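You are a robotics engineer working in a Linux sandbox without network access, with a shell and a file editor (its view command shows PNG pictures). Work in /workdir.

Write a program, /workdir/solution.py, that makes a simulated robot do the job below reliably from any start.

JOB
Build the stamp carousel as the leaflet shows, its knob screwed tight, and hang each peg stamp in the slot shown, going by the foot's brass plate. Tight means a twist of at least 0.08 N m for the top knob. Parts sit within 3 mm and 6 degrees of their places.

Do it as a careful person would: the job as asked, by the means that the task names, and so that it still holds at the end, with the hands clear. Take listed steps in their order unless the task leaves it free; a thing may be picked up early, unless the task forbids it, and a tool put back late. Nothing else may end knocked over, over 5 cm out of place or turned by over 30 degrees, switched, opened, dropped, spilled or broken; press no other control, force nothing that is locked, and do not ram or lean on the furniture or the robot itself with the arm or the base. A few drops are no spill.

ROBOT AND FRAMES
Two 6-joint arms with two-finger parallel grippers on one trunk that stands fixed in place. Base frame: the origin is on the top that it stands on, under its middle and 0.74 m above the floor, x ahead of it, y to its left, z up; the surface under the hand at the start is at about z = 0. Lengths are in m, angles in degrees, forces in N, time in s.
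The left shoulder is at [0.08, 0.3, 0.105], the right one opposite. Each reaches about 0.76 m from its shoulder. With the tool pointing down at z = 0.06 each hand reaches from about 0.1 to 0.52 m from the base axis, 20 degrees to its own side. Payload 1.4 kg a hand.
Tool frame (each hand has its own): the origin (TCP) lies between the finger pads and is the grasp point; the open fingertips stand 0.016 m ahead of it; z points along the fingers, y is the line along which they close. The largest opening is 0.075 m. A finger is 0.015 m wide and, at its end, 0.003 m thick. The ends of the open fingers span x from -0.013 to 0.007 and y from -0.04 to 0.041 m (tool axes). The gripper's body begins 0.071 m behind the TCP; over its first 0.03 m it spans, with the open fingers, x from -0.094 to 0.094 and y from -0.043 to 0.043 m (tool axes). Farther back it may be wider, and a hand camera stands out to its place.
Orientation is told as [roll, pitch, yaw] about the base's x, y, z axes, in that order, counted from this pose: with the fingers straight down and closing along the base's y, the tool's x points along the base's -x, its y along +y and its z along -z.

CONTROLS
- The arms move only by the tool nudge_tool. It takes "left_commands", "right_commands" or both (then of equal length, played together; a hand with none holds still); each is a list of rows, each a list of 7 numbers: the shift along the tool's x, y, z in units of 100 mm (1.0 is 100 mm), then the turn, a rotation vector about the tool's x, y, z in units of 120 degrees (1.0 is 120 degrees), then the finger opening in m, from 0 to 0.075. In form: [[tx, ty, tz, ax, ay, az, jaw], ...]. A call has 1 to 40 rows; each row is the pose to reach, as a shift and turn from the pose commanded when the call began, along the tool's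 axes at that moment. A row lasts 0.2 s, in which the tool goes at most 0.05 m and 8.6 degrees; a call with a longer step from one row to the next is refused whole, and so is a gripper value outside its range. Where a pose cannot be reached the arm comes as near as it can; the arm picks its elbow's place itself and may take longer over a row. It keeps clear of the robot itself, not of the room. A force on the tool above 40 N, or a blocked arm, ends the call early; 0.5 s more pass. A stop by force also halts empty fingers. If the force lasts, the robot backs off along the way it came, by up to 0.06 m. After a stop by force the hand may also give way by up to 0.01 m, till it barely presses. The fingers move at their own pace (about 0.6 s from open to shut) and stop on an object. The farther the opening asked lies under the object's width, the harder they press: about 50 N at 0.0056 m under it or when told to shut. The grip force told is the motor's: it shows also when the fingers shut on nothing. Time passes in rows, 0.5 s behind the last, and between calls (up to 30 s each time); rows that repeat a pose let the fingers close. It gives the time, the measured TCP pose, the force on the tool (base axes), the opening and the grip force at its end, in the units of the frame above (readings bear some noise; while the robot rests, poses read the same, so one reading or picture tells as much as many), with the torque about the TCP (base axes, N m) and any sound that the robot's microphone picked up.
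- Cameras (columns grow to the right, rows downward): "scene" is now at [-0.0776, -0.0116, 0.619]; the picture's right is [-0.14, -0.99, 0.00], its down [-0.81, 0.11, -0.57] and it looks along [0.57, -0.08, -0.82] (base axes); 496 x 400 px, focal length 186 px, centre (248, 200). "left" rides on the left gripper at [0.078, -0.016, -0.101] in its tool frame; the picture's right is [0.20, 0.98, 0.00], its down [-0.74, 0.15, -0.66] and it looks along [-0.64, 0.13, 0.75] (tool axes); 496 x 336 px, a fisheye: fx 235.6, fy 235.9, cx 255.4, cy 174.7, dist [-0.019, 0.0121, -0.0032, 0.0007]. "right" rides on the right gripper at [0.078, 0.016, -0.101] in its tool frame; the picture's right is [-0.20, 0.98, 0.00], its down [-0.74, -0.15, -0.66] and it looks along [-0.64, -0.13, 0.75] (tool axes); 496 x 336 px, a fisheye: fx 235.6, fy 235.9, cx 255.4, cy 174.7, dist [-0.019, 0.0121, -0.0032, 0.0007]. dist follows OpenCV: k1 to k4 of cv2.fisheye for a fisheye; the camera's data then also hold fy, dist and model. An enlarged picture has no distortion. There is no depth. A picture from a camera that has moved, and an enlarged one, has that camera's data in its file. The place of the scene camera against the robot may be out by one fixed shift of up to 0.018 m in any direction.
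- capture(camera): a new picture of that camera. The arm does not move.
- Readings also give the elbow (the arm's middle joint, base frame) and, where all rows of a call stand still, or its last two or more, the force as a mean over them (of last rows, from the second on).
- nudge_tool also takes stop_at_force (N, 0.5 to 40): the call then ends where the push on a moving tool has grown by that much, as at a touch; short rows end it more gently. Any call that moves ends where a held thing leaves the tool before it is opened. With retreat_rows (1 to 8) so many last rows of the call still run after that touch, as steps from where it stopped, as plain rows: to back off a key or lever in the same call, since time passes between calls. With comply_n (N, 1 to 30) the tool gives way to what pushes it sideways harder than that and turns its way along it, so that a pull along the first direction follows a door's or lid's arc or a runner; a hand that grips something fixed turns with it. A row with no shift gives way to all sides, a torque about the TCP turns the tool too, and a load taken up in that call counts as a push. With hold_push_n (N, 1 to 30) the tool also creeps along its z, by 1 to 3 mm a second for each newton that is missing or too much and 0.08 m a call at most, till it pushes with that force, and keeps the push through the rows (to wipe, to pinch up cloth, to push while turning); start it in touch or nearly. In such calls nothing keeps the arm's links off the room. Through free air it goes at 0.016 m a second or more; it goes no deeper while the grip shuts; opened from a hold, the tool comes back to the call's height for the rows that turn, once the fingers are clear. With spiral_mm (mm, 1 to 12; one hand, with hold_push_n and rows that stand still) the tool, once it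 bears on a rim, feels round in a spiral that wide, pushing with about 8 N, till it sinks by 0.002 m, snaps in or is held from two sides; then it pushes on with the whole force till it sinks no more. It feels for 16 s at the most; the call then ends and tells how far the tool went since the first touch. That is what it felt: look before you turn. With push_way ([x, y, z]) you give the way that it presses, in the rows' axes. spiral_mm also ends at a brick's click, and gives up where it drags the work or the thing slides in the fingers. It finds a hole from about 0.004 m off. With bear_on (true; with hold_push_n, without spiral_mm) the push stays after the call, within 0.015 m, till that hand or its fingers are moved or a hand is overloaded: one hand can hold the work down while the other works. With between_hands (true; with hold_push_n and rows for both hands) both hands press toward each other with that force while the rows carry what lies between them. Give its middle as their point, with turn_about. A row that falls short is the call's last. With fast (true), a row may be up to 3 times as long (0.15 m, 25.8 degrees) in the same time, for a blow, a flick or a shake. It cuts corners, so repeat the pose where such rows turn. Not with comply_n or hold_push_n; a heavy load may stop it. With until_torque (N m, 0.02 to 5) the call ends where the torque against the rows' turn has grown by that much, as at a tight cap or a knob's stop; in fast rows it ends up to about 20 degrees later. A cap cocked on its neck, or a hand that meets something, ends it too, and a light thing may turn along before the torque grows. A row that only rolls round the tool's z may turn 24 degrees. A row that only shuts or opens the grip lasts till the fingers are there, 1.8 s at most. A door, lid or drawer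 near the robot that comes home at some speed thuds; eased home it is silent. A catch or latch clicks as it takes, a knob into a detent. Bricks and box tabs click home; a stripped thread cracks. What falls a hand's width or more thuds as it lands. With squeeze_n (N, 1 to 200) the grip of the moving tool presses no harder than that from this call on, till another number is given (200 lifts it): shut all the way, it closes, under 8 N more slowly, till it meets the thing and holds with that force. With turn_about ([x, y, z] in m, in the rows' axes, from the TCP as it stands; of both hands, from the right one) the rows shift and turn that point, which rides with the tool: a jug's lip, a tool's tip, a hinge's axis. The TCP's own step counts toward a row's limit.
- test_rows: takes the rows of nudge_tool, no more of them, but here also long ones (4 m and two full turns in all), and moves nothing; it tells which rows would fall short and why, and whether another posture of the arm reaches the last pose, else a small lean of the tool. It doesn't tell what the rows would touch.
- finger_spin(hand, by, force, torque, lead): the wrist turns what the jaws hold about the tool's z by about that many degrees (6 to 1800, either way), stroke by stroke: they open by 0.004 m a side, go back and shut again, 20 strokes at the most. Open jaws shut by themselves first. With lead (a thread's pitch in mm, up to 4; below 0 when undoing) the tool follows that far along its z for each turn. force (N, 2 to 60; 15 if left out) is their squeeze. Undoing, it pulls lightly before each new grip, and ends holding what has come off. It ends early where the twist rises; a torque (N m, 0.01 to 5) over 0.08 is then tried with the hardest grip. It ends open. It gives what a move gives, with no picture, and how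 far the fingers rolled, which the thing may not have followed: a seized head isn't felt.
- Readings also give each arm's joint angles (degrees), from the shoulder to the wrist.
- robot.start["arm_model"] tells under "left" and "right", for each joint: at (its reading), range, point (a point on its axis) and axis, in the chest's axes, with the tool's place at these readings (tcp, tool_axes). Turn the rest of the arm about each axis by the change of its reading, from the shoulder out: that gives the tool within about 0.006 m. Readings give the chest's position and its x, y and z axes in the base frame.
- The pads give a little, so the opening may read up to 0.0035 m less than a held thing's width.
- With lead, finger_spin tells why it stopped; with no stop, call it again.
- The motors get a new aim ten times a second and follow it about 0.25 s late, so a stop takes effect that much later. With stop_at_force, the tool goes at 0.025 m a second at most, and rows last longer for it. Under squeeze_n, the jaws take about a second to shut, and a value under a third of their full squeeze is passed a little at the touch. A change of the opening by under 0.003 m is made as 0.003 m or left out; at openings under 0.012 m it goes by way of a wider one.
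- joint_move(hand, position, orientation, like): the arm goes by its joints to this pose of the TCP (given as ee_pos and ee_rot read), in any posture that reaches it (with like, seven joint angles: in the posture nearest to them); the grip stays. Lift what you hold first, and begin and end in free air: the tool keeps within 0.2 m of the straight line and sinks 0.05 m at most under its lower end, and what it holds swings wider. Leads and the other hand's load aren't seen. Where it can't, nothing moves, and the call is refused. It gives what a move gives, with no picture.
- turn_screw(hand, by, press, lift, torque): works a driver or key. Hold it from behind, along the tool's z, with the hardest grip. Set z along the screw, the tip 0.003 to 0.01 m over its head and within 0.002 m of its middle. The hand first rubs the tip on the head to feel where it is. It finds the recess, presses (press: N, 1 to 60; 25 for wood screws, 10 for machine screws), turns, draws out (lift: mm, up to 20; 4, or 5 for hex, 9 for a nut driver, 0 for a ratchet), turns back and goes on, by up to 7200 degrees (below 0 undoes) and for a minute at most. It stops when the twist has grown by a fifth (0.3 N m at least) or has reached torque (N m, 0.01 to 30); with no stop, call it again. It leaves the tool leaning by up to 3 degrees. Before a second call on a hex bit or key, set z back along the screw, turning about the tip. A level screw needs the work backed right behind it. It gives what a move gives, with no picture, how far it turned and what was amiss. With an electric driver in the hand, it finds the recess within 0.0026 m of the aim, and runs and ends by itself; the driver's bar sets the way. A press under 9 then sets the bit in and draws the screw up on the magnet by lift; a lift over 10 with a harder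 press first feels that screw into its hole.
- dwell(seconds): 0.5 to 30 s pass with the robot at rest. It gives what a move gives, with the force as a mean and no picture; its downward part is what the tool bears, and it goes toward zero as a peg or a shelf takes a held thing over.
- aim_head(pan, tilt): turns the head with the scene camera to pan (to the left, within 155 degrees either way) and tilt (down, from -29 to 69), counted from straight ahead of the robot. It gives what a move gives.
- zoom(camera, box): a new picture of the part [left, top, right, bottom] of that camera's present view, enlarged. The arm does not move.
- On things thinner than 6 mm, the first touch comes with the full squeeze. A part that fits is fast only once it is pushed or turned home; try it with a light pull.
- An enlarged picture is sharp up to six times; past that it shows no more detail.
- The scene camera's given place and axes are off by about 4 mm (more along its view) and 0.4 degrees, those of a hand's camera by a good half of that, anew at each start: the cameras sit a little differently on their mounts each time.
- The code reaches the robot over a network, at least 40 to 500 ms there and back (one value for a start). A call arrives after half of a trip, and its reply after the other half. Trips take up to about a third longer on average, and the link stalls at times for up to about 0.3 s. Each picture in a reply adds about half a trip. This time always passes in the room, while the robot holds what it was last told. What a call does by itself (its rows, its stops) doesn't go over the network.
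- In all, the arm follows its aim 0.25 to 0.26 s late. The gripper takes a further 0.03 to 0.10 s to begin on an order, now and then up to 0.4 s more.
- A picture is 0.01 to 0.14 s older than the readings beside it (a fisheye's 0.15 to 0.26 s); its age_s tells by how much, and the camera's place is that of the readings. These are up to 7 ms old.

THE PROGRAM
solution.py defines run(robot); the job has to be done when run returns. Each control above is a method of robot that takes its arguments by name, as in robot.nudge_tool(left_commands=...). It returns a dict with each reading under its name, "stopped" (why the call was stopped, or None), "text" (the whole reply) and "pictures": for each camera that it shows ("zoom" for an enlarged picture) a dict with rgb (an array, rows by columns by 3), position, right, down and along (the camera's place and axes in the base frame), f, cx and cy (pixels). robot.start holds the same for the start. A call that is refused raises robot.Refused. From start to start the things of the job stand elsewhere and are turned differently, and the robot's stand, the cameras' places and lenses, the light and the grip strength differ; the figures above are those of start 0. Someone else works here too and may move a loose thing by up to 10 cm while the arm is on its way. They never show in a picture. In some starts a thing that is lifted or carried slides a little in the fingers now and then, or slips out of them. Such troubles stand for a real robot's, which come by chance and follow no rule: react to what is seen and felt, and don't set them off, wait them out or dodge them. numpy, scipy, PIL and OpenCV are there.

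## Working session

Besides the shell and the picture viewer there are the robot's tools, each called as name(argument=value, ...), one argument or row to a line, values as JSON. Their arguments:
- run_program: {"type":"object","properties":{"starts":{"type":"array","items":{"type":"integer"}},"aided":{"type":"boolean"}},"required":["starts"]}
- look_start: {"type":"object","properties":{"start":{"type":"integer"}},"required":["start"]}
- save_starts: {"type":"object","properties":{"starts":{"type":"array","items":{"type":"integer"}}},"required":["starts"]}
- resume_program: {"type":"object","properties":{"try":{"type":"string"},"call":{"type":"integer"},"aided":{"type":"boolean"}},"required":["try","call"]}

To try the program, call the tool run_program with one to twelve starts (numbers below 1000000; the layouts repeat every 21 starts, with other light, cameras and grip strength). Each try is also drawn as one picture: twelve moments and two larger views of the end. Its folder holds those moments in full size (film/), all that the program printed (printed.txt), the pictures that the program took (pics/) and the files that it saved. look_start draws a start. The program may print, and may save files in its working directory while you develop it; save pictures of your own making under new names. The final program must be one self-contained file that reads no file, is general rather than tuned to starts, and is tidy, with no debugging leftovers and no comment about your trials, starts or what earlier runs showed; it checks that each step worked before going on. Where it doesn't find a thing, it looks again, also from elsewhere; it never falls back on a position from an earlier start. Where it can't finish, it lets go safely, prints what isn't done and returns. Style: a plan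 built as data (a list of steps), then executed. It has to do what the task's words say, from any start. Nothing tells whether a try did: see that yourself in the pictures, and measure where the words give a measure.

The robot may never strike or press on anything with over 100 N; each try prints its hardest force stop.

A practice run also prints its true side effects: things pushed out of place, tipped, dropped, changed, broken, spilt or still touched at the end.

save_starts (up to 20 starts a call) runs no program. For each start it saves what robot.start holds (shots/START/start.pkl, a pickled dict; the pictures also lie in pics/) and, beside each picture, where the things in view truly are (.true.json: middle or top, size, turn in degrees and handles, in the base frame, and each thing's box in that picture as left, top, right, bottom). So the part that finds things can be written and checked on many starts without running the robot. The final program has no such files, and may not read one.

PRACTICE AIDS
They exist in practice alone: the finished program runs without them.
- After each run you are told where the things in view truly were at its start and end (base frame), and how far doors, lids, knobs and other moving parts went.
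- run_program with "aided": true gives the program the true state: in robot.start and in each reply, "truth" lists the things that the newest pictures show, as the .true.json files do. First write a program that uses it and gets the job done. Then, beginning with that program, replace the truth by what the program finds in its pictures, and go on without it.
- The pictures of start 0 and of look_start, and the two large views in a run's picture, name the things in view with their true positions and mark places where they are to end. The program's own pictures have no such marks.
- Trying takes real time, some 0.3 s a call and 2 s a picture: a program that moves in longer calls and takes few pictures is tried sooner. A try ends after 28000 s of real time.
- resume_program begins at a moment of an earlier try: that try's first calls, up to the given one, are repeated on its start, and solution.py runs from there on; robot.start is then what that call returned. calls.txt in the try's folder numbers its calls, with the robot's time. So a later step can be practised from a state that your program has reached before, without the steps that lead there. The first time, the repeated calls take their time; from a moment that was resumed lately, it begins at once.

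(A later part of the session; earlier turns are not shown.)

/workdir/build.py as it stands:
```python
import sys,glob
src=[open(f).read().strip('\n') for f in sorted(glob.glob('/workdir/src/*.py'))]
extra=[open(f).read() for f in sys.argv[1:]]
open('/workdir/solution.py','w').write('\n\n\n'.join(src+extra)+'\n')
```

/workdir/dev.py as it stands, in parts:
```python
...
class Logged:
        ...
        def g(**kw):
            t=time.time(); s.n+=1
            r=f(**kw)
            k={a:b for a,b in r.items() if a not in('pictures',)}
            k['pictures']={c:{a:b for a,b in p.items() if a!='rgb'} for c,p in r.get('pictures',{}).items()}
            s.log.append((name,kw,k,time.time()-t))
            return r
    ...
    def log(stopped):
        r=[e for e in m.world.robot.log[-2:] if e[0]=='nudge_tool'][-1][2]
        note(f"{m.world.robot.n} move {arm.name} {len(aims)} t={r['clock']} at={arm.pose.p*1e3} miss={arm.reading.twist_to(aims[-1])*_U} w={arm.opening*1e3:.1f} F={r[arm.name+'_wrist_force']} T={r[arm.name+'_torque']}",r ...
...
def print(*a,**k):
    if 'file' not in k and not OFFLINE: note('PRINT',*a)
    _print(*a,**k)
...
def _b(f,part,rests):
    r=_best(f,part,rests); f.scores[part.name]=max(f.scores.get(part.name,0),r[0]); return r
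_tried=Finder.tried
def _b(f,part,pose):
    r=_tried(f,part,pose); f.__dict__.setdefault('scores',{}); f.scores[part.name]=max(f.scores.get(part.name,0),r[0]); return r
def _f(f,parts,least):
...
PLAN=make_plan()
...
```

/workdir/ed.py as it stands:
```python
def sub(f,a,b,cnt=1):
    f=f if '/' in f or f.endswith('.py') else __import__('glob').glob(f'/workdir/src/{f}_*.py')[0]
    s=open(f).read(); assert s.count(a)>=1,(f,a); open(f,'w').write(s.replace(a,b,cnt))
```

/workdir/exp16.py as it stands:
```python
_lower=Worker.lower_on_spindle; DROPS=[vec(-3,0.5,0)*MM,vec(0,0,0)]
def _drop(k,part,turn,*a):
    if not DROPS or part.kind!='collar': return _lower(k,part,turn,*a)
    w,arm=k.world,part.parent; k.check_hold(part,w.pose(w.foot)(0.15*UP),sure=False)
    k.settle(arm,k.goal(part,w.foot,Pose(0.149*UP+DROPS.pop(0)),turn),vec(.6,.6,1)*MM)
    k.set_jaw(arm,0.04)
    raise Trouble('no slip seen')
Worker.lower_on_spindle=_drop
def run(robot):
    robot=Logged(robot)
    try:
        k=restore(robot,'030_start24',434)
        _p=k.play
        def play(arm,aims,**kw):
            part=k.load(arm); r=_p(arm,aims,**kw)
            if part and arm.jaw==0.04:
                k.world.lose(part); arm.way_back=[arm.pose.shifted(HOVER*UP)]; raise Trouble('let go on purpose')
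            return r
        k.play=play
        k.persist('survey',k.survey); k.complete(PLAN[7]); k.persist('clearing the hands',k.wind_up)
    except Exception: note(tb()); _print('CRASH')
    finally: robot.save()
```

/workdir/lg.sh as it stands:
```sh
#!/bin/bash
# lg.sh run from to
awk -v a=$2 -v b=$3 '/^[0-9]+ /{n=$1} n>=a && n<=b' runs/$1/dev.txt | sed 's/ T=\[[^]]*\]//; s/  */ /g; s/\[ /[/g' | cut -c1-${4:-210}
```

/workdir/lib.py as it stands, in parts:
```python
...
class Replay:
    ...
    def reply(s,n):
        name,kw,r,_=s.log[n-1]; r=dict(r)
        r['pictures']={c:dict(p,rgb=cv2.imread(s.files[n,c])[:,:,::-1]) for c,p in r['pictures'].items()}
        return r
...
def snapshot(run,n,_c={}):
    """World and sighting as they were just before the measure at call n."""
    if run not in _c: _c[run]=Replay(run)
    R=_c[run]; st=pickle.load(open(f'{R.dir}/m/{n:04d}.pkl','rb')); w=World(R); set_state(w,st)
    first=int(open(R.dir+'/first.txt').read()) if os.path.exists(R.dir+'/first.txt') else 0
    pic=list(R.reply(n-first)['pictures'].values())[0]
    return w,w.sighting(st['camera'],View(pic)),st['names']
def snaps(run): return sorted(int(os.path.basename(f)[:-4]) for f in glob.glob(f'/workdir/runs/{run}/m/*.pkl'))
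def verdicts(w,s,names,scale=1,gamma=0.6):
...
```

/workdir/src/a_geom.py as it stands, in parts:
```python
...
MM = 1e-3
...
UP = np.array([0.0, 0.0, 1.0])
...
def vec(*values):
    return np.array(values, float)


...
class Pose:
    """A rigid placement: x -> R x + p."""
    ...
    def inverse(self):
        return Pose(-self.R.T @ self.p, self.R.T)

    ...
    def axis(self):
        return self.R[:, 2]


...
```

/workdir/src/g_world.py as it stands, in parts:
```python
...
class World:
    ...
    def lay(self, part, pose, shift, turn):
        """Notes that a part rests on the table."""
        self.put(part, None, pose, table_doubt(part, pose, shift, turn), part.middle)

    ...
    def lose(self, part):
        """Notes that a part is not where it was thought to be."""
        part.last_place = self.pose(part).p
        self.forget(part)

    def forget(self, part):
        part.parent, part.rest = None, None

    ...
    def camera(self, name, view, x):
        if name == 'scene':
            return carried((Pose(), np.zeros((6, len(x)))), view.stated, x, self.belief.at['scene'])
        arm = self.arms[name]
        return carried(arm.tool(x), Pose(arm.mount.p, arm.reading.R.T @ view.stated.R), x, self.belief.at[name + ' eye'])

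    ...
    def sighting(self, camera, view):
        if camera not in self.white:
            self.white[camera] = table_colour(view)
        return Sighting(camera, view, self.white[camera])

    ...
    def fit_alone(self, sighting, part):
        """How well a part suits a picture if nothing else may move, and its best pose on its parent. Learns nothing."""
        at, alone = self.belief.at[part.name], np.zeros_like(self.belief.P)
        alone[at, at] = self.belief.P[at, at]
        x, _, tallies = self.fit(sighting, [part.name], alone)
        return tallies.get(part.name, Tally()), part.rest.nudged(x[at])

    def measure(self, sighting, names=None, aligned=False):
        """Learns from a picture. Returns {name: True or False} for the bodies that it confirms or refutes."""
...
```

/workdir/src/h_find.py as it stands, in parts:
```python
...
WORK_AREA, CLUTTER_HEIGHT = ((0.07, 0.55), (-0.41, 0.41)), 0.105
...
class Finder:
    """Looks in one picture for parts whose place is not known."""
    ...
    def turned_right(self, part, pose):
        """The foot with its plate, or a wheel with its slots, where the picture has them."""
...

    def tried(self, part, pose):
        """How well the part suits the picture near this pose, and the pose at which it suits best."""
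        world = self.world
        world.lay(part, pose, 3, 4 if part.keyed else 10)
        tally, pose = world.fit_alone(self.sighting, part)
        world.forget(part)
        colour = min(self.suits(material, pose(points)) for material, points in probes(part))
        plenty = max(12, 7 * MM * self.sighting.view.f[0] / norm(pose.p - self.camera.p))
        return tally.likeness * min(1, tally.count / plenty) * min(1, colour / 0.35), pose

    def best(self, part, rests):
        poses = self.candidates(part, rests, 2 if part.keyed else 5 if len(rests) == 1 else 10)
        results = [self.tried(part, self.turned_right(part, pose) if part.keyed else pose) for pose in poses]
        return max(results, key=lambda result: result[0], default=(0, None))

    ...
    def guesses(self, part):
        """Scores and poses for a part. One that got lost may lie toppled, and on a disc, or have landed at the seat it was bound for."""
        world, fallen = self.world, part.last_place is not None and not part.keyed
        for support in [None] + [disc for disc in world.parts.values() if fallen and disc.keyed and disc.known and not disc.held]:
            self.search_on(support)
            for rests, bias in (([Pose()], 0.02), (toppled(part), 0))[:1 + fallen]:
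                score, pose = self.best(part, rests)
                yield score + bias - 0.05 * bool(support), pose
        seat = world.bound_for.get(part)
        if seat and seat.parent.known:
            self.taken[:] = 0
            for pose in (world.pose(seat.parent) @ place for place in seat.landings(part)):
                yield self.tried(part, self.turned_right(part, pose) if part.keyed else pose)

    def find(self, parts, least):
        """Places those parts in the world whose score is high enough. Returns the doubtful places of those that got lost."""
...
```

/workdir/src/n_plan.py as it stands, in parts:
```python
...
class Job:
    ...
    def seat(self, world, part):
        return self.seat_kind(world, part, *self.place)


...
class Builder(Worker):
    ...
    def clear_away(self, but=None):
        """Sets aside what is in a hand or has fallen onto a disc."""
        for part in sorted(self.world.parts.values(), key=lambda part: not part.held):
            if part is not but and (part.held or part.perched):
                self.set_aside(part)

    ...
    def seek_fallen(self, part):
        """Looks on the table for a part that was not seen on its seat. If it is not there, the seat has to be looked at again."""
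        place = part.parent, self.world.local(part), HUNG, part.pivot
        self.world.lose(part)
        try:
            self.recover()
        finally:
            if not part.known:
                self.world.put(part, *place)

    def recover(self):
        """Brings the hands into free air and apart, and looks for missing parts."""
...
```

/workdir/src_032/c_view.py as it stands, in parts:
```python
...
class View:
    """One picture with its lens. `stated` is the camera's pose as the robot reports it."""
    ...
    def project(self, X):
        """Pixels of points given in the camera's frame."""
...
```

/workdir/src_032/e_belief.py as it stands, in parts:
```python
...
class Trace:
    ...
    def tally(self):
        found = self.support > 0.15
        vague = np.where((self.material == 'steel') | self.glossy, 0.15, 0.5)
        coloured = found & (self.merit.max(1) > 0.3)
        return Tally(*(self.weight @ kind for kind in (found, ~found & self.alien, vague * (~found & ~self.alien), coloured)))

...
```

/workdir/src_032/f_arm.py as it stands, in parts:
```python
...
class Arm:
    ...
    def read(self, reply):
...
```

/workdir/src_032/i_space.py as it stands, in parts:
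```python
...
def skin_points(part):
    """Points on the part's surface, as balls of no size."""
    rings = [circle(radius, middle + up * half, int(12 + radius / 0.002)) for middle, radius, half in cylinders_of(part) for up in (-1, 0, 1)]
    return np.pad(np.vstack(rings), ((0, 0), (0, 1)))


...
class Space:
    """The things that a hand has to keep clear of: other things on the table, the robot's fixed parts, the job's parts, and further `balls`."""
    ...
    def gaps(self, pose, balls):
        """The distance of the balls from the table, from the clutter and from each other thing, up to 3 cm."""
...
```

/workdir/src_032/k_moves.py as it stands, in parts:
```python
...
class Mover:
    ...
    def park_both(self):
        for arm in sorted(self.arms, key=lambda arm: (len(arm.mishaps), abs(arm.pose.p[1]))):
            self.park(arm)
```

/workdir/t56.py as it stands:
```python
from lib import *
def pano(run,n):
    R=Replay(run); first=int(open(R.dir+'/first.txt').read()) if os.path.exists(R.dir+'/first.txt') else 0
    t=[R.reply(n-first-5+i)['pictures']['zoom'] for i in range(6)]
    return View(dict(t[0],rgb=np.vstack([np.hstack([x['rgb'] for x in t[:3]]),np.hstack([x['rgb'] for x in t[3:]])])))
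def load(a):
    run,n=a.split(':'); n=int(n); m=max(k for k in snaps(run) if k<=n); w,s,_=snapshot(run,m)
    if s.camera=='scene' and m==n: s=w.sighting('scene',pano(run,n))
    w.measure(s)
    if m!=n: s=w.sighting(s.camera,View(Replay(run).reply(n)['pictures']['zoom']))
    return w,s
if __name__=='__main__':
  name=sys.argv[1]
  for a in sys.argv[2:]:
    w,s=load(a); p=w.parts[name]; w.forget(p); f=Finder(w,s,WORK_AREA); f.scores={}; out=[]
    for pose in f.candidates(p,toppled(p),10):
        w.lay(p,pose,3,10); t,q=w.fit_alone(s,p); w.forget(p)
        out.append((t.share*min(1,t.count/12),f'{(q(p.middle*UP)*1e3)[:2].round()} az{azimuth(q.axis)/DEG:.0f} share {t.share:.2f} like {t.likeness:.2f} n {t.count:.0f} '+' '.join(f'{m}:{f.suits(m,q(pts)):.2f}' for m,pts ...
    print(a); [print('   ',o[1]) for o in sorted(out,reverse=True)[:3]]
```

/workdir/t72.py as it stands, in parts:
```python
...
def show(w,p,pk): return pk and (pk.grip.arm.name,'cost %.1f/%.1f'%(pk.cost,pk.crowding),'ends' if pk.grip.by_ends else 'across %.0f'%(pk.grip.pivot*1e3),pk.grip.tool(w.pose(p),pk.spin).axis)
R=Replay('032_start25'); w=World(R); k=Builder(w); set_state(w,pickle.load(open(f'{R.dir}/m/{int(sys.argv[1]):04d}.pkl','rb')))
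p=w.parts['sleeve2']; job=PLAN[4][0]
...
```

resume_program(
  try="030_start24",
  call=434,
)

```text
start 24: the program ran to its end; ended at 942 s after 76 calls; force stops 0; side effects: none; picture: runs/034_start24/film.png
truly, at the start (base frame, m): carousel foot middle [0.34, 0.037, 0.073], turned -91.0 degrees; brass collar middle [0.497, 0.301, 0.004], turned 155.0 degrees; spindle sleeve middle [0.415, 0.201, 0.018], turned -160.0 degrees; large slotted wheel middle [0.419, -0.228, 0.009], turned -90.0 degrees; spindle sleeve middle [0.498, 0.11, 0.018], turned 154.0 degrees; small slotted wheel middle [0.171, 0.001, 0.009], turned -73.0 degrees; brass collar middle [0.467, 0.173, 0.004], turned -169.0 degrees; large red peg stamp middle [0.167, 0.112, 0.027], turned -165.0 degrees; large orange peg stamp middle [0.265, 0.173, 0.027], turned 179.0 degrees; large yellow peg stamp middle [0.223, 0.298, 0.027], turned 163.0 degrees; large green peg stamp middle [0.445, 0.014, 0.027], turned 171.0 degrees; large teal peg stamp middle [0.218, 0.132, 0.027], turned 168.0 degrees; large blue peg stamp middle [0.364, 0.224, 0.027], turned 164.0 degrees; large purple peg stamp middle [0.356, 0.133, 0.027], turned 176.0 degrees; large pink peg stamp middle [0.427, 0.278, 0.027], turned -177.0 degrees; small white peg stamp middle [0.25, -0.161, 0.024], turned -174.0 degrees
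truly, at the end (base frame, m): carousel foot middle [0.34, 0.037, 0.073], turned -91.0 degrees; brass collar middle [0.34, 0.038, 0.132], turned -155.0 degrees; large slotted wheel middle [0.341, 0.038, 0.065], turned -91.0 degrees; small slotted wheel middle [0.34, 0.038, 0.119], turned -92.0 degrees; large red peg stamp middle [0.28, 0.014, 0.053], turned 135.0 degrees; large orange peg stamp middle [0.315, -0.022, 0.053], turned 175.0 degrees; large yellow peg stamp middle [0.365, -0.023, 0.053], turned 74.0 degrees; large green peg stamp middle [0.401, 0.012, 0.053], turned 158.0 degrees; large teal peg stamp middle [0.401, 0.061, 0.053], turned -161.0 degrees; large blue peg stamp middle [0.367, 0.098, 0.053], turned 71.0 degrees; large purple peg stamp middle [0.316, 0.098, 0.053], turned -152.0 degrees; large pink peg stamp middle [0.281, 0.064, 0.053], turned 160.0 degrees; small white peg stamp middle [0.303, 0.04, 0.109], turned -106.0 degrees; small black peg stamp middle [0.339, 0.0, 0.109], turned -21.0 degrees; small grey peg stamp middle [0.377, 0.036, 0.109], turned -104.0 degrees; small brown peg stamp middle [0.342, 0.075, 0.109], turned -112.0 degrees
the upper collar: collar1 has slipped out of the fingers
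the upper collar: collar1 was hard to reach
the upper collar: let go on purpose
the upper collar: there is no way to set collar1 aside
the upper collar: there is no way to set collar1 aside
the upper collar: there is no way to set collar1 aside
the upper collar: there is no way to set collar1 aside
the upper collar: there is no way to set collar1 aside
the upper collar: there is no way to set collar1 aside
the upper collar: there is no way to set collar1 aside
the upper collar: there is no way to set collar1 aside
the upper collar: there is no way to set collar1 aside
clearing the hands: there is no way to set collar1 aside
clearing the hands: there is no way to set collar1 aside
clearing the hands: there is no way to set collar1 aside
clearing the hands: there is no way to set collar1 aside
clearing the hands: there is no way to set collar1 aside
clearing the hands: there is no way to set collar1 aside
clearing the hands: there is no way to set collar1 aside
clearing the hands: there is no way to set collar1 aside
clearing the hands: there is no way to set collar1 aside
clearing the hands: there is no way to set collar1 aside
clearing the hands: there is no way to set collar1 aside
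clearing the hands: there is no way to set collar1 aside
```

```bash
cd /workdir && ./lg.sh 034_start24 434 520 190 | uniq | head -110
```

```text
440 see scene zoom n=363 low=
END survey calls 6 real 4 cpu 1
CHECKPOINT 441 survey
===== collar1 left tilt 38 spin 80 cost 7.0/2.4 at [500.6 297.7 0. ] out [0. 0. 0.]
442 move left 17 t=787.1 at=[496.3 292.6 76. ] miss=[2.9 -1.8 -0.2 0.1 -0. 0.4] w=40.8 F=[0.4, -0.3, 0.3] 
443 see left full n=27 low= dtool=[1.1 -0.9 -0.5 -0.1 -0.1 -0. ]
444 move left 7 t=789.8 at=[496.7 290.5 34.2] miss=[2.2 -0.5 -0.1 0.2 -0.1 0.3] w=40.8 F=[0.0, -0.4, 0.6] 
445 see left zoom n=106 low= dtool=[-0. -0.1 0.9 -0.2 -0.1 -0. ]
446 move left 5 t=792.0 at=[498.6 289. 17. ] miss=[0.5 0.7 0.7 0. -0. -0.1] w=40.8 F=[0.9, 0.5, 0.2] 
447 move left 3 t=793.4 at=[499. 288.9 15.3] miss=[0.2 0.7 -0.4 -0. -0.2 -0.1] w=40.8 F=[-0.5, -0.4, 2.0] 
448 move left 3 t=795.6 at=[498.8 288.9 15.4] miss=[0.2 0.4 -0.3 -0.1 0. -0. ] w=24.4 F=[0.9, -0.5, 2.3] 
449 move left 6 t=797.5 at=[498.6 289.1 53.3] miss=[0.2 -0. 2. -0. -0.1 -0.1] w=24.4 F=[-0.2, -0.1, -0.2] 
451 move left 22 t=800.0 at=[493.7 267.6 184.4] miss=[-161. -233.5 -6.3 7.6 6.7 -77.4] w=0.0 F=[-0.9, 0.1, -1.2] stopped in row 7 (left hand): the held thing left the tool; the commanded pos
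PRINT the upper collar: collar1 has slipped out of the fingers
452 move left 3 t=803.3 at=[493.7 267.7 184.5] miss=[0. -0.2 -0.5 0. 0. -0. ] w=10.0 F=[0.5, 0.2, 0.2] 
453 move left 8 t=805.7 at=[494.2 266. 223.4] miss=[-0.4 1.7 1. -0. -0.1 0.3] w=10.0 F=[-0.9, -0.2, 0.0] 
454 move left 13 t=809.2 at=[221.2 359.7 249.5] miss=[-1.2 0.4 0.6 -0.2 -0.1 -0.2] w=10.0 F=[0.0, -0.4, -0.9] 
460 see scene zoom n=339 low=
find scene zoom collar1:1.00@[501.8 319. 0. ][0. 0. 1.]
461 move left 18 t=826.1 at=[494. 279.6 80.8] miss=[0.9 -0. -1.8 0.3 -0.2 0.2] w=74.7 F=[1.5, -0.4, 0.6] 
462 see left full n=22 low= dtool=[0.3 -0.9 -0.6 -0.1 -0. -0. ]
find left zoom collar1:0.99@[501.6 319.6 0. ][0. 0. 1.]
===== collar1 left tilt -24 spin 260 cost 12.1/4.0 at [501.6 319.6 0. ] out [0. 0. 0.]
464 move left 40 t=837.6 at=[516.9 310.4 164.8] miss=[-0.8 -0.4 -3.4 -0.2 0.2 -0.2] w=42.8 F=[0.3, -0.6, 0.7] 
465 move left 5 t=839.3 at=[499.1 313.3 76.1] miss=[0.9 -1.1 -0. -0.3 0.2 -0. ] w=42.8 F=[0.5, 0.4, 0.6] 
466 see left full n=24 low= dtool=[0.2 -0.4 0.4 -0. -0. -0. ]
467 move left 7 t=842.1 at=[500.3 312.8 34.9] miss=[-0.3 -1.2 -0.5 -0.2 0.3 -0.1] w=42.8 F=[-0.1, 0.2, -0.2] 
468 see left zoom n=108 low= dtool=[0.1 0.3 0.1 -0. -0. -0. ]
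469 move left 5 t=844.3 at=[501. 311.9 19. ] miss=[-0.9 -0.6 -0.6 0.1 -0.1 -0.2] w=42.8 F=[-1.4, 0.0, -0.3] 
470 move left 4 t=845.9 at=[500.3 311.5 16.3] miss=[-0.1 -0.1 -0.8 0. -0.1 -0.1] w=42.8 F=[-0.2, 0.3, 2.2] 
471 move left 3 t=848.2 at=[500. 311.4 16.2] miss=[0.2 0.1 -0.4 -0.1 -0.2 -0. ] w=25.0 F=[0.7, 0.2, 2.3] 
472 move left 6 t=850.3 at=[499.7 311.3 53.2] miss=[0.3 -0. 2.9 -0.1 -0.1 0.1] w=25.0 F=[-0.1, 0.6, -1.4] 
473 move left 33 t=858.0 at=[147.7 -53.7 79.1] miss=[0.6 2.6 -1.1 0.5 0.1 0.3] w=25.0 F=[0.5, -0.7, 0.6] 
474 see left full n=24 low= dtool=[0. -0. -0. -0. -0. 0.] held collar1 1.00/24 off=[-1.6 0.2 0.7 -0.4 -2.2 -0.2] onfoot=[199.6 94.8 61.6] lean=[2.4 -0.2]
475 see left zoom n=73 low= dtool=[0. -0. -0. 0. -0. 0.] held collar1 0.96/76 off=[-2.2 0.5 1.4 -1.8 -3.6 -0.9] onfoot=[199.3 94.5 60.7] lean=[3.9 1.2]
476 move left 7 t=861.3 at=[149. -51.5 28.6] miss=[-0.9 0.6 -0.7 -0.1 0.4 -0.1] w=25.0 F=[-0.5, 0.8, -0.8] 
477 move left 6 t=863.3 at=[147.4 -51.6 19.2] miss=[0.6 0.7 -3.4 -0.1 -0.4 -0.4] w=25.0 F=[-0.3, -0.9, 3.7] 
478 move left 3 t=864.8 at=[147.1 -53.5 19.2] miss=[0.6 2.3 -2.8 0.6 -0.8 -0.3] w=34.9 F=[1.4, -2.1, 5.3] 
479 move left 10 t=867.6 at=[148.3 -53.2 75.6] miss=[-1.2 -0.3 3.3 0.1 -0.1 0.2] w=34.9 F=[0.5, 0.9, -1.1] 
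480 see left full n=31 low= dtool=[0.4 -0.2 0.1 0. -0. -0.1]
PRINT the upper collar: collar1 was hard to reach
===== collar1 right tilt 28 spin 0 cost 3.6/0.0 at [139.7 -50.7 0. ] out [0. 0. 0.]
481 move left 22 t=874.1 at=[217.6 361. 250.3] miss=[2. -0.7 -0.5 -0.1 -0.1 0.2] w=34.9 F=[0.2, 0.3, -0.8] 
482 move right 19 t=878.8 at=[139.2 -58.3 75.7] miss=[0.8 1.9 1.4 0.1 0.1 -0. ] w=40.8 F=[0.2, -0.4, 1.4] 
483 see right full n=189 low= dtool=[-1.1 -1.6 -0.5 -0.4 -0.1 0. ]
484 move right 8 t=882.1 at=[142.3 -56. 31.7] miss=[-0.1 0.8 2.9 0. 0.3 0.1] w=40.8 F=[-0.3, -0.5, 0.5] 
485 see right zoom n=112 low= dtool=[0.9 -0.2 -1.2 -0.1 -0.1 -0.1]
486 move right 4 t=884.2 at=[141.9 -55.9 17.5] miss=[-1. 0.7 1.2 0.1 -0.1 -0.1] w=40.9 F=[-0.1, -2.0, 3.0] 
487 move right 3 t=885.6 at=[141.5 -55.4 17. ] miss=[-0. -0.1 -1.6 0. -0.2 -0.2] w=40.8 F=[0.1, -3.2, 10.8] 
488 move right 3 t=888.0 at=[140.6 -55.4 17. ] miss=[1.1 -0. -0.8 -0.2 -0.1 -0.1] w=24.6 F=[-0.5, -2.7, 9.1] 
489 move right 6 t=890.0 at=[139.6 -54.9 53.9] miss=[1. -0.3 3.4 -0.3 0.1 -0.2] w=24.6 F=[-0.3, 0.0, -0.4] 
490 move right 14 t=893.7 at=[338.5 33.4 178.8] miss=[0.5 -1.6 0.7 -0.2 0.3 -0.3] w=24.4 F=[0.1, -1.3, -1.2] 
491 see right full n=187 low= dtool=[0.3 -0.2 0.2 -0.1 -0. -0. ] held collar1 1.00/20 off=[1.2 -0. 1.2 0.3 -1.1 -0.2] onfoot=[0.6 -1.7 160.4] lean=[1.3 0.7]
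492 see right zoom n=387 low= dtool=[0.1 0. -0.1 0. -0. -0. ] held collar1 0.95/66 off=[1.4 0.1 1. -0.2 -0.4 -0. ] onfoot=[0.8 -1.6 160.5] lean=[0.5 0.7]
493 move right 3 t=896.3 at=[338.2 32.2 168.9] miss=[1.6 -0.4 0.7 0.1 -0.2 -0. ] w=24.4 F=[0.4, 1.2, 0.3] 
494 see right zoom n=343 low= dtool=[0.2 0.2 -0.4 -0. -0. 0. ] held collar1 0.99/67 off=[1.5 0.2 1. -0.4 0.2 0.1] onfoot=[1.7 -0.6 149.9] lean=[-0.7 -0.3]
495 move right 3 t=898.3 at=[342.4 32.3 167.9] miss=[0.3 -1.2 -0.4 0. -0.1 -0. ] w=24.4 F=[0.0, -0.2, -0.7] 
496 move right 3 t=899.6 at=[343.2 31.4 167.8] miss=[-0.5 -0.3 -0.2 0. -0.1 -0. ] w=24.4 F=[-0.5, -0.4, -0.4] 
497 move right 3 t=901.2 at=[343.8 31.6 167.9] miss=[-0.9 -0.4 -0.2 -0. 0. 0.1] w=40.5 F=[-0.3, -0.6, -0.6] 
PRINT the upper collar: let go on purpose
498 move right 8 t=903.7 at=[343.5 32.9 208.4] miss=[0.2 -1.3 -0.5 -0.3 0.2 -0.2] w=40.5 F=[-0.2, -1.7, -1.5] 
499 move right 18 t=908.1 at=[222. -362.4 254.2] miss=[-2.2 2.4 -4.1 0.3 -0.1 0.2] w=40.5 F=[0.4, -0.7, 0.8] 
505 see scene zoom n=324 low=
find scene zoom collar1:0.89@[352.1 35.5 127.5][-1. -0.1 0. ]
506 move left 16 t=924.5 at=[350. 36.9 199.8] miss=[-1.9 -1.6 2.7 0.1 0.1 -0.1] w=75.0 F=[-2.0, 1.3, -0.8] 
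507 see left full n=132 low=collar1:0.36/13 dtool=[-1.1 -1.3 1. 0.1 -0.1 -0. ]
find left zoom collar1:0.90@[343.5 34.8 127.5][0.6 -0.8 0. ]
PRINT the upper collar: there is no way to set collar1 aside
FAILED the upper collar calls 67 real 127 cpu 37
CHECKPOINT 509 the upper collar
PRINT clearing the hands: there is no way to set collar1 aside
END clearing the hands calls 0 real 3 cpu 3
CHECKPOINT 510 clearing the hands
```

View /workdir/runs/034_start24/film.png

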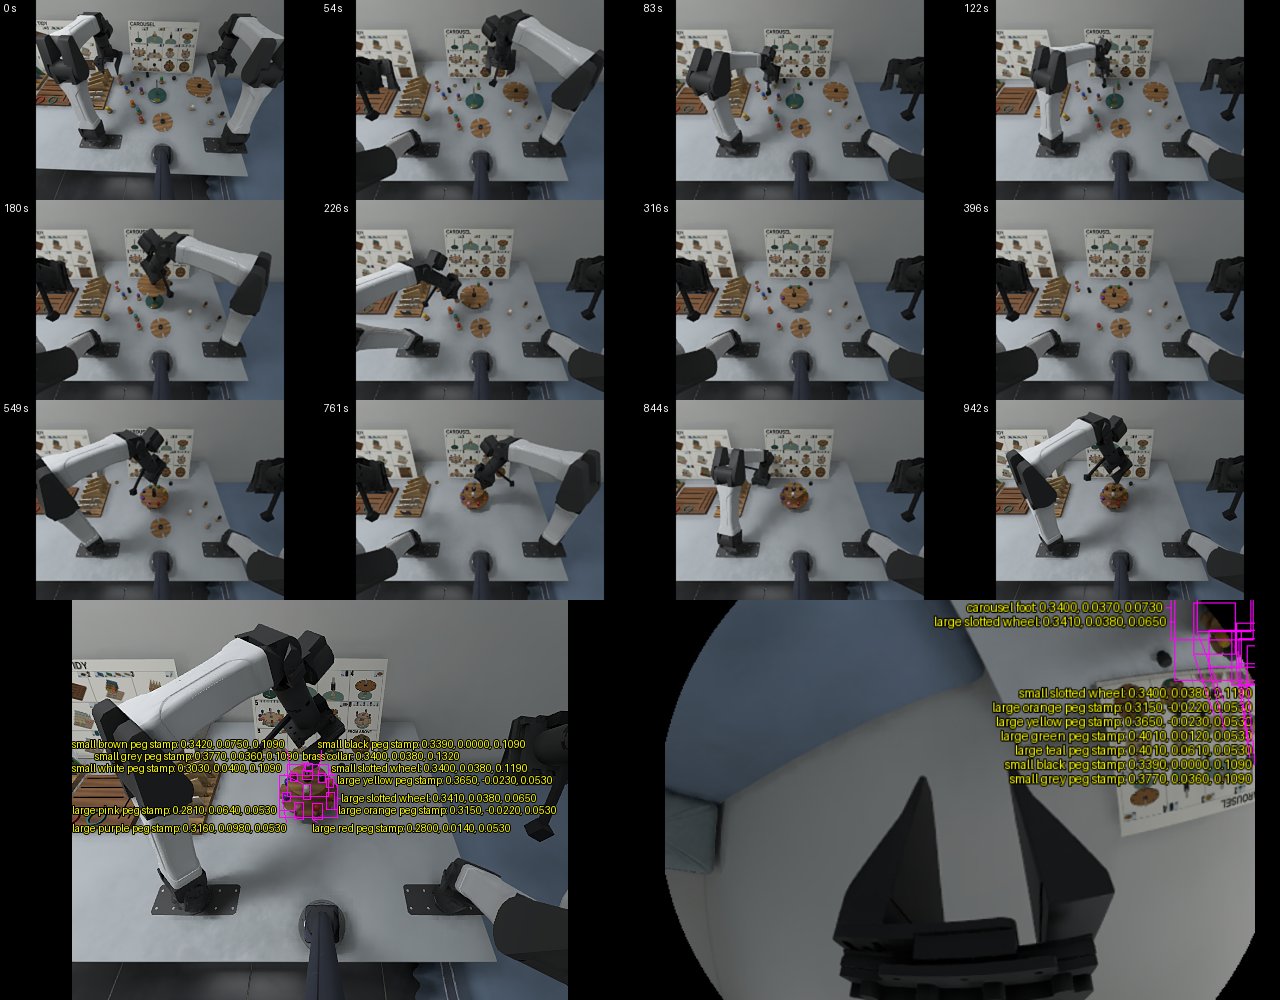

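```bash
cd /workdir && cat > t75.py <<'E'
from t56 import *
run='034_start24'; R=Replay(run); first=434; ims=[]
for n in (505,507):
    w,s,_=snapshot(run,n)
    if s.camera=='scene': s=w.sighting('scene',pano(run,n))
    w.measure(s); p=w.parts['collar1']; w.bound_for={p:PLAN[7][0].seat(w,p)}; t=time.time()
    if n==507: w.lose(p); s=w.sighting('left',View(R.reply(508-first)['pictures']['zoom']))
    f=Finder(w,s,WORK_AREA); g=list(f.guesses(p))
    for a,b in g: 
        if b and a>0.6: print(n,round(a,2),(b(p.middle*UP)*1e3).round(),b.axis.round(2),'gap',(Space(w).gaps(b,skin_points(p))[2:].min()*1e3).round(1))
    for pose in (w.pose(w.foot)@Pose(0.128*UP),max(g[:8],key=lambda x:x[0])[1]):
        w.lay(p,pose,3,10); t,q=w.fit_alone(s,p); w.lay(p,q,.1,.1); print(t.__dict__); im=verdicts(w,s,[p.name]); w.forget(p)
        c=s.view.project(f.camera.inverse()(q.p)).astype(int); r=60 if n==505 else 120; ims.append(cv2.resize(im[c[1]-r:c[1]+r,c[0]-r:c[0]+r],(360,360)))
cv2.imwrite('o.png',np.hstack(ims))
E
python3 t75.py
```

```text
505 0.63 [355.  36. 119.] [0. 0. 1.] gap -6.0
505 0.84 [348.  35. 128.] [-1.   -0.06  0.  ] gap -4.8
505 0.68 [343.  35. 132.] [0. 0. 1.] gap 0.8
505 0.62 [343.  35. 141.] [-0.74  0.01  0.67] gap -0.1
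505 0.61 [340.  34. 139.] [ 0.25 -0.26  0.93] gap 2.0
505 0.63 [339.  34. 139.] [ 0.28 -0.18  0.94] gap 1.7
505 0.77 [340.  34. 139.] [0.34 0.12 0.93] gap 2.1
505 0.76 [340.  34. 139.] [0.34 0.13 0.93] gap 2.0
505 0.72 [340.  34. 139.] [0.32 0.18 0.93] gap 2.1
{'found': np.float64(31.666379661032234), 'against': np.float64(0.0), 'count': np.float64(31.666379661032234), 'share': np.float64(1.0), 'likeness': np.float64(0.6774925730075575)}
{'found': np.float64(15.537988677670196), 'against': np.float64(0.0), 'count': np.float64(15.871473639024765), 'share': np.float64(0.9789884059326037), 'likeness': np.float64(0.8512204216874476)}
507 0.85 [346.  32. 127.] [-0.6  0.8  0. ] gap -5.5
507 0.6 [342.  36. 142.] [-0.45  0.66  0.6 ] gap 0.9
507 0.63 [343.  37. 141.] [-0.19 -0.41  0.89] gap 1.6
507 0.62 [342.  39. 141.] [-0.03 -0.41  0.91] gap 0.5
507 0.66 [344.  34. 135.] [ 0.18 -0.26  0.95] gap -0.1
507 0.61 [342.  35. 136.] [ 0.23 -0.24  0.94] gap -0.2
507 0.61 [340.  37. 142.] [ 0.36 -0.1   0.93] gap 0.4
{'found': np.float64(52.59458177364424), 'against': np.float64(2.026179385188125), 'count': np.float64(58.64155644075138), 'share': np.float64(0.89688243228645), 'likeness': np.float64(0.5859149959920624)}
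{'found': np.float64(26.18138977443043), 'against': np.float64(1.3429555282920307), 'count': np.float64(28.195823066868474), 'share': np.float64(0.928555613089901), 'likeness': np.float64(0.9047408174532013)}
```

View /workdir/o.png

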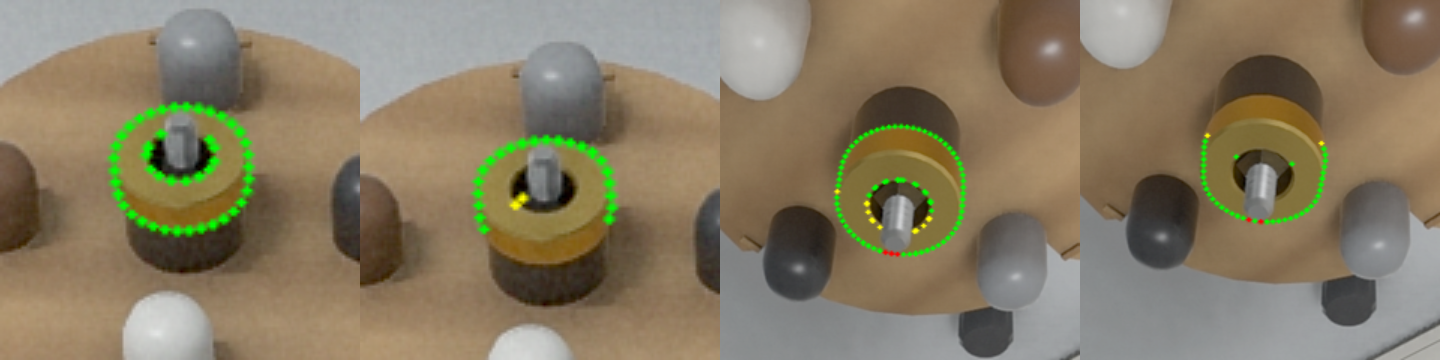

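```bash
cd /workdir && cat > e4.py <<'E'
from ed import sub
sub('h','''    def tried(self, part, pose):
        """How well the part suits the picture near this pose, and the pose at which it suits best."""
''','''    def tried(self, part, pose, expected=False):
        """How well the part suits the picture near this pose, and its best pose. Where it is `expected`, any edges will do."""
''')
sub('h','''        return tally.likeness * min(1, tally.count / plenty)''','''        return (tally.share if expected else tally.likeness) * min(1, tally.count / plenty)''')
sub('h','''                yield score + bias - 0.05 * bool(support), pose
''','''                if not (support and pose and Space(world).gaps(pose, skin_points(part)).min() < -3 * MM):
                    yield score + bias - 0.05 * bool(support), pose
''')
sub('h','yield self.tried(part, self.turned_right(part, pose) if part.keyed else pose)\n\n    def find','yield self.tried(part, self.turned_right(part, pose) if part.keyed else pose, expected=True)\n\n    def find')
sub('dev.py','''def _b(f,part,pose):
    r=_tried(f,part,pose);''','''def _b(f,part,pose,**k):
    r=_tried(f,part,pose,**k);''')
sub('n','''        self.recover()
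        self.clear_away()
        self.park_both()
''','''        self.recover()
        try:
            self.clear_away()
        finally:
            self.park_both()
''')
E
python3 e4.py; cat > t75.py <<'E'
from t56 import *
def top(w,s,name,job):
    p=w.parts[name]; w.bound_for={p:job.seat(w,p)}
    if p.known: w.lose(p)
    p.last_place=vec(.3,0,0); g=sorted(Finder(w,s,WORK_AREA).guesses(p),key=lambda g:-g[0]); F=w.pose(w.foot).p
    return [(round(float(a),2),((b(p.middle*UP)-F)*1e3).round().tolist(),round(float(b.axis[2]),2)) for a,b in g[:3] if b]
def get(run,n,zoom=False):
    w,s,_=snapshot(run,n); R=Replay(run); first=int(open(R.dir+'/first.txt').read()) if os.path.exists(R.dir+'/first.txt') else 0
    if s.camera=='scene' and R.log[n-first-6][0]=='zoom' and R.log[n-first-2][0]=='zoom': s=w.sighting('scene',pano(run,n))
    w.measure(s)
    if zoom: s=w.sighting(s.camera,View(R.reply(n+1-first)['pictures']['zoom']))
    return w,s
print('seated',top(*get('034_start24',505),'collar1',PLAN[7][0])); print('seated',top(*get('034_start24',507,1),'collar1',PLAN[7][0]))
for n in (654,658,662): print('cocked',top(*get('032_start25',n),'collar2',PLAN[7][0]))
for n in (460,483): print('none',top(*get('034_start24',n),'collar1',PLAN[7][0]))
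for n in (392,394,397): print('none sleeve',top(*get('032_start25',n),'sleeve2',PLAN[4][0]))
for n in (510,512,514,516,518,520,522): 
    if n in snaps('032_start25'): print('none white',top(*get('032_start25',n),'white',PLAN[6][0]))
E
python3 t75.py; grep -n "white:0" -B1 runs/032_start25/dev.txt | cut -c1-60 | head
```

```text
seated [(1.0, [-0.0, 0.0, 132.0], 1.0), (0.8, [-3.0, -0.0, 139.0], 0.94), (0.79, [-3.0, -0.0, 139.0], 0.93)]
seated [(0.9, [-0.0, 0.0, 132.0], 1.0), (0.66, [0.0, -0.0, 135.0], 0.95), (0.64, [-1.0, 4.0, 141.0], 0.91)]
cocked [(0.86, [2.0, 0.0, 141.0], 0.74), (0.85, [2.0, 0.0, 141.0], 0.73), (0.85, [2.0, 0.0, 141.0], 0.73)]
cocked [(0.99, [2.0, -1.0, 141.0], 0.74), (0.99, [2.0, -1.0, 141.0], 0.8), (0.98, [3.0, -2.0, 141.0], 0.83)]
cocked [(0.98, [5.0, 0.0, 141.0], 0.81), (0.98, [3.0, 0.0, 140.0], 0.71), (0.94, [5.0, 1.0, 141.0], 0.81)]
none [(1.02, [158.0, 284.0, 4.0], 1.0), (0.83, [150.0, 280.0, 13.0], 0.0), (0.08, [-0.0, -2.0, 141.0], 0.69)]
none [(0.98, [-202.0, -84.0, 4.0], 1.0), (0.66, [-203.0, -95.0, 13.0], 0.0), (0.14, [-6.0, -76.0, 73.0], 0.0)]
none sleeve [(0.57, [19.0, 94.0, 10.0], 0.0), (0.49, [-150.0, 319.0, 18.0], 1.0), (0.32, [-3.0, -1.0, 92.0], 1.0)]
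none sleeve [(0.74, [11.0, 91.0, 10.0], 0.0), (0.55, [-2.0, 86.0, 18.0], 1.0), (0.34, [-46.0, 38.0, 22.0], 0.0)]
none sleeve [(0.92, [11.0, 90.0, 10.0], 0.0), (0.67, [12.0, 98.0, 18.0], 1.0), (0.45, [33.0, 40.0, 22.0], 0.0)]
none white [(0.58, [-50.0, -67.0, 69.0], -0.05), (0.48, [33.0, -27.0, 138.0], 1.0), (0.47, [255.0, 384.0, 23.0], 1.0)]
none white [(0.65, [49.0, 313.0, 9.0], -0.05), (0.34, [-80.0, -15.0, 83.0], 1.0), (0.3, [29.0, 46.0, 124.0], -0.05)]
none white [(0.25, [-31.0, 35.0, 138.0], 1.0), (0.24, [-47.0, 12.0, 124.0], -0.05), (0.19, [63.0, 49.0, 69.0], -0.05)]
none white [(0.59, [40.0, 9.0, 138.0], 1.0), (0.43, [183.0, 318.0, 23.0], 1.0), (0.35, [14.0, 304.0, 9.0], -0.05)]
none white [(0.71, [-55.0, -79.0, 9.0], -0.05), (0.47, [-62.0, -90.0, 23.0], 1.0), (0.4, [-52.0, -62.0, 69.0], -0.05)]
217-514 see scene zoom n=406 low=foot:0.65/13
218:find scene white:0.63
--
220-516 see left full n=120 low= dtool=[-0.1 -0.7  0.5 -0.2 
221:find left white:0.65
--
223-518 see left full n=111 low= dtool=[ 0.1 -0.1  0.9 -0.2 
224:find left white:0.41
--
226-520 see left full n=46 low= dtool=[-0.4 -0.4  0.4  0.  -
```

```bash
cd /workdir && sed -i 's/DROPS=\[vec(-3,0.5,0)\*MM,vec(0,0,0)\]/DROPS=[vec(-6,0.5,-1)*MM,vec(6,2,-1)*MM,vec(0,0,0)]/' exp16.py && python3 build.py dev.py exp16.py
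```

```text
(no output)
```

resume_program(
  try="030_start24",
  call=434,
)

```text
start 24: the program ran to its end; ended at 3686 s after 585 calls; force stops 0; side effects: none; picture: runs/035_start24/film.png
truly, at the start (base frame, m): carousel foot middle [0.34, 0.037, 0.073], turned -91.0 degrees; brass collar middle [0.497, 0.301, 0.004], turned 155.0 degrees; spindle sleeve middle [0.415, 0.201, 0.018], turned -160.0 degrees; large slotted wheel middle [0.419, -0.228, 0.009], turned -90.0 degrees; spindle sleeve middle [0.498, 0.11, 0.018], turned 154.0 degrees; small slotted wheel middle [0.171, 0.001, 0.009], turned -73.0 degrees; brass collar middle [0.467, 0.173, 0.004], turned -169.0 degrees; large red peg stamp middle [0.167, 0.112, 0.027], turned -165.0 degrees; large orange peg stamp middle [0.265, 0.173, 0.027], turned 179.0 degrees; large yellow peg stamp middle [0.223, 0.298, 0.027], turned 163.0 degrees; large green peg stamp middle [0.445, 0.014, 0.027], turned 171.0 degrees; large teal peg stamp middle [0.218, 0.132, 0.027], turned 168.0 degrees; large blue peg stamp middle [0.364, 0.224, 0.027], turned 164.0 degrees; large purple peg stamp middle [0.356, 0.133, 0.027], turned 176.0 degrees; large pink peg stamp middle [0.427, 0.278, 0.027], turned -177.0 degrees; small white peg stamp middle [0.25, -0.161, 0.024], turned -174.0 degrees
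truly, at the end (base frame, m): carousel foot middle [0.34, 0.037, 0.073], turned -91.0 degrees; spindle sleeve middle [0.341, 0.037, 0.092], turned 168.0 degrees; large slotted wheel middle [0.341, 0.038, 0.065], turned -91.0 degrees; small slotted wheel middle [0.341, 0.038, 0.119], turned -91.0 degrees; large red peg stamp middle [0.279, 0.013, 0.053], turned 136.0 degrees; large orange peg stamp middle [0.315, -0.022, 0.053], turned 175.0 degrees; large yellow peg stamp middle [0.364, -0.023, 0.053], turned 73.0 degrees; large green peg stamp middle [0.403, 0.011, 0.053], turned 158.0 degrees; large teal peg stamp middle [0.402, 0.062, 0.053], turned -161.0 degrees; large blue peg stamp middle [0.367, 0.098, 0.053], turned 71.0 degrees; large purple peg stamp middle [0.317, 0.099, 0.053], turned -152.0 degrees; large pink peg stamp middle [0.281, 0.065, 0.053], turned 158.0 degrees; small white peg stamp middle [0.3, 0.039, 0.11], turned -112.0 degrees; small black peg stamp middle [0.339, 0.001, 0.11], turned -19.0 degrees; small grey peg stamp middle [0.381, 0.037, 0.11], turned -103.0 degrees; small brown peg stamp middle [0.342, 0.075, 0.11], turned -111.0 degrees
the upper collar: let go on purpose
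the upper collar: let go on purpose
the upper collar: a part is not found
the upper collar: a part is not found
the upper collar: a part is not found
the upper collar: a part is not found
the upper collar: a part is not found
the upper collar: a part is not found
the upper collar: a part is not found
the upper collar: a part is not found
the upper collar: a part is not found
the upper collar: a part is not found
```

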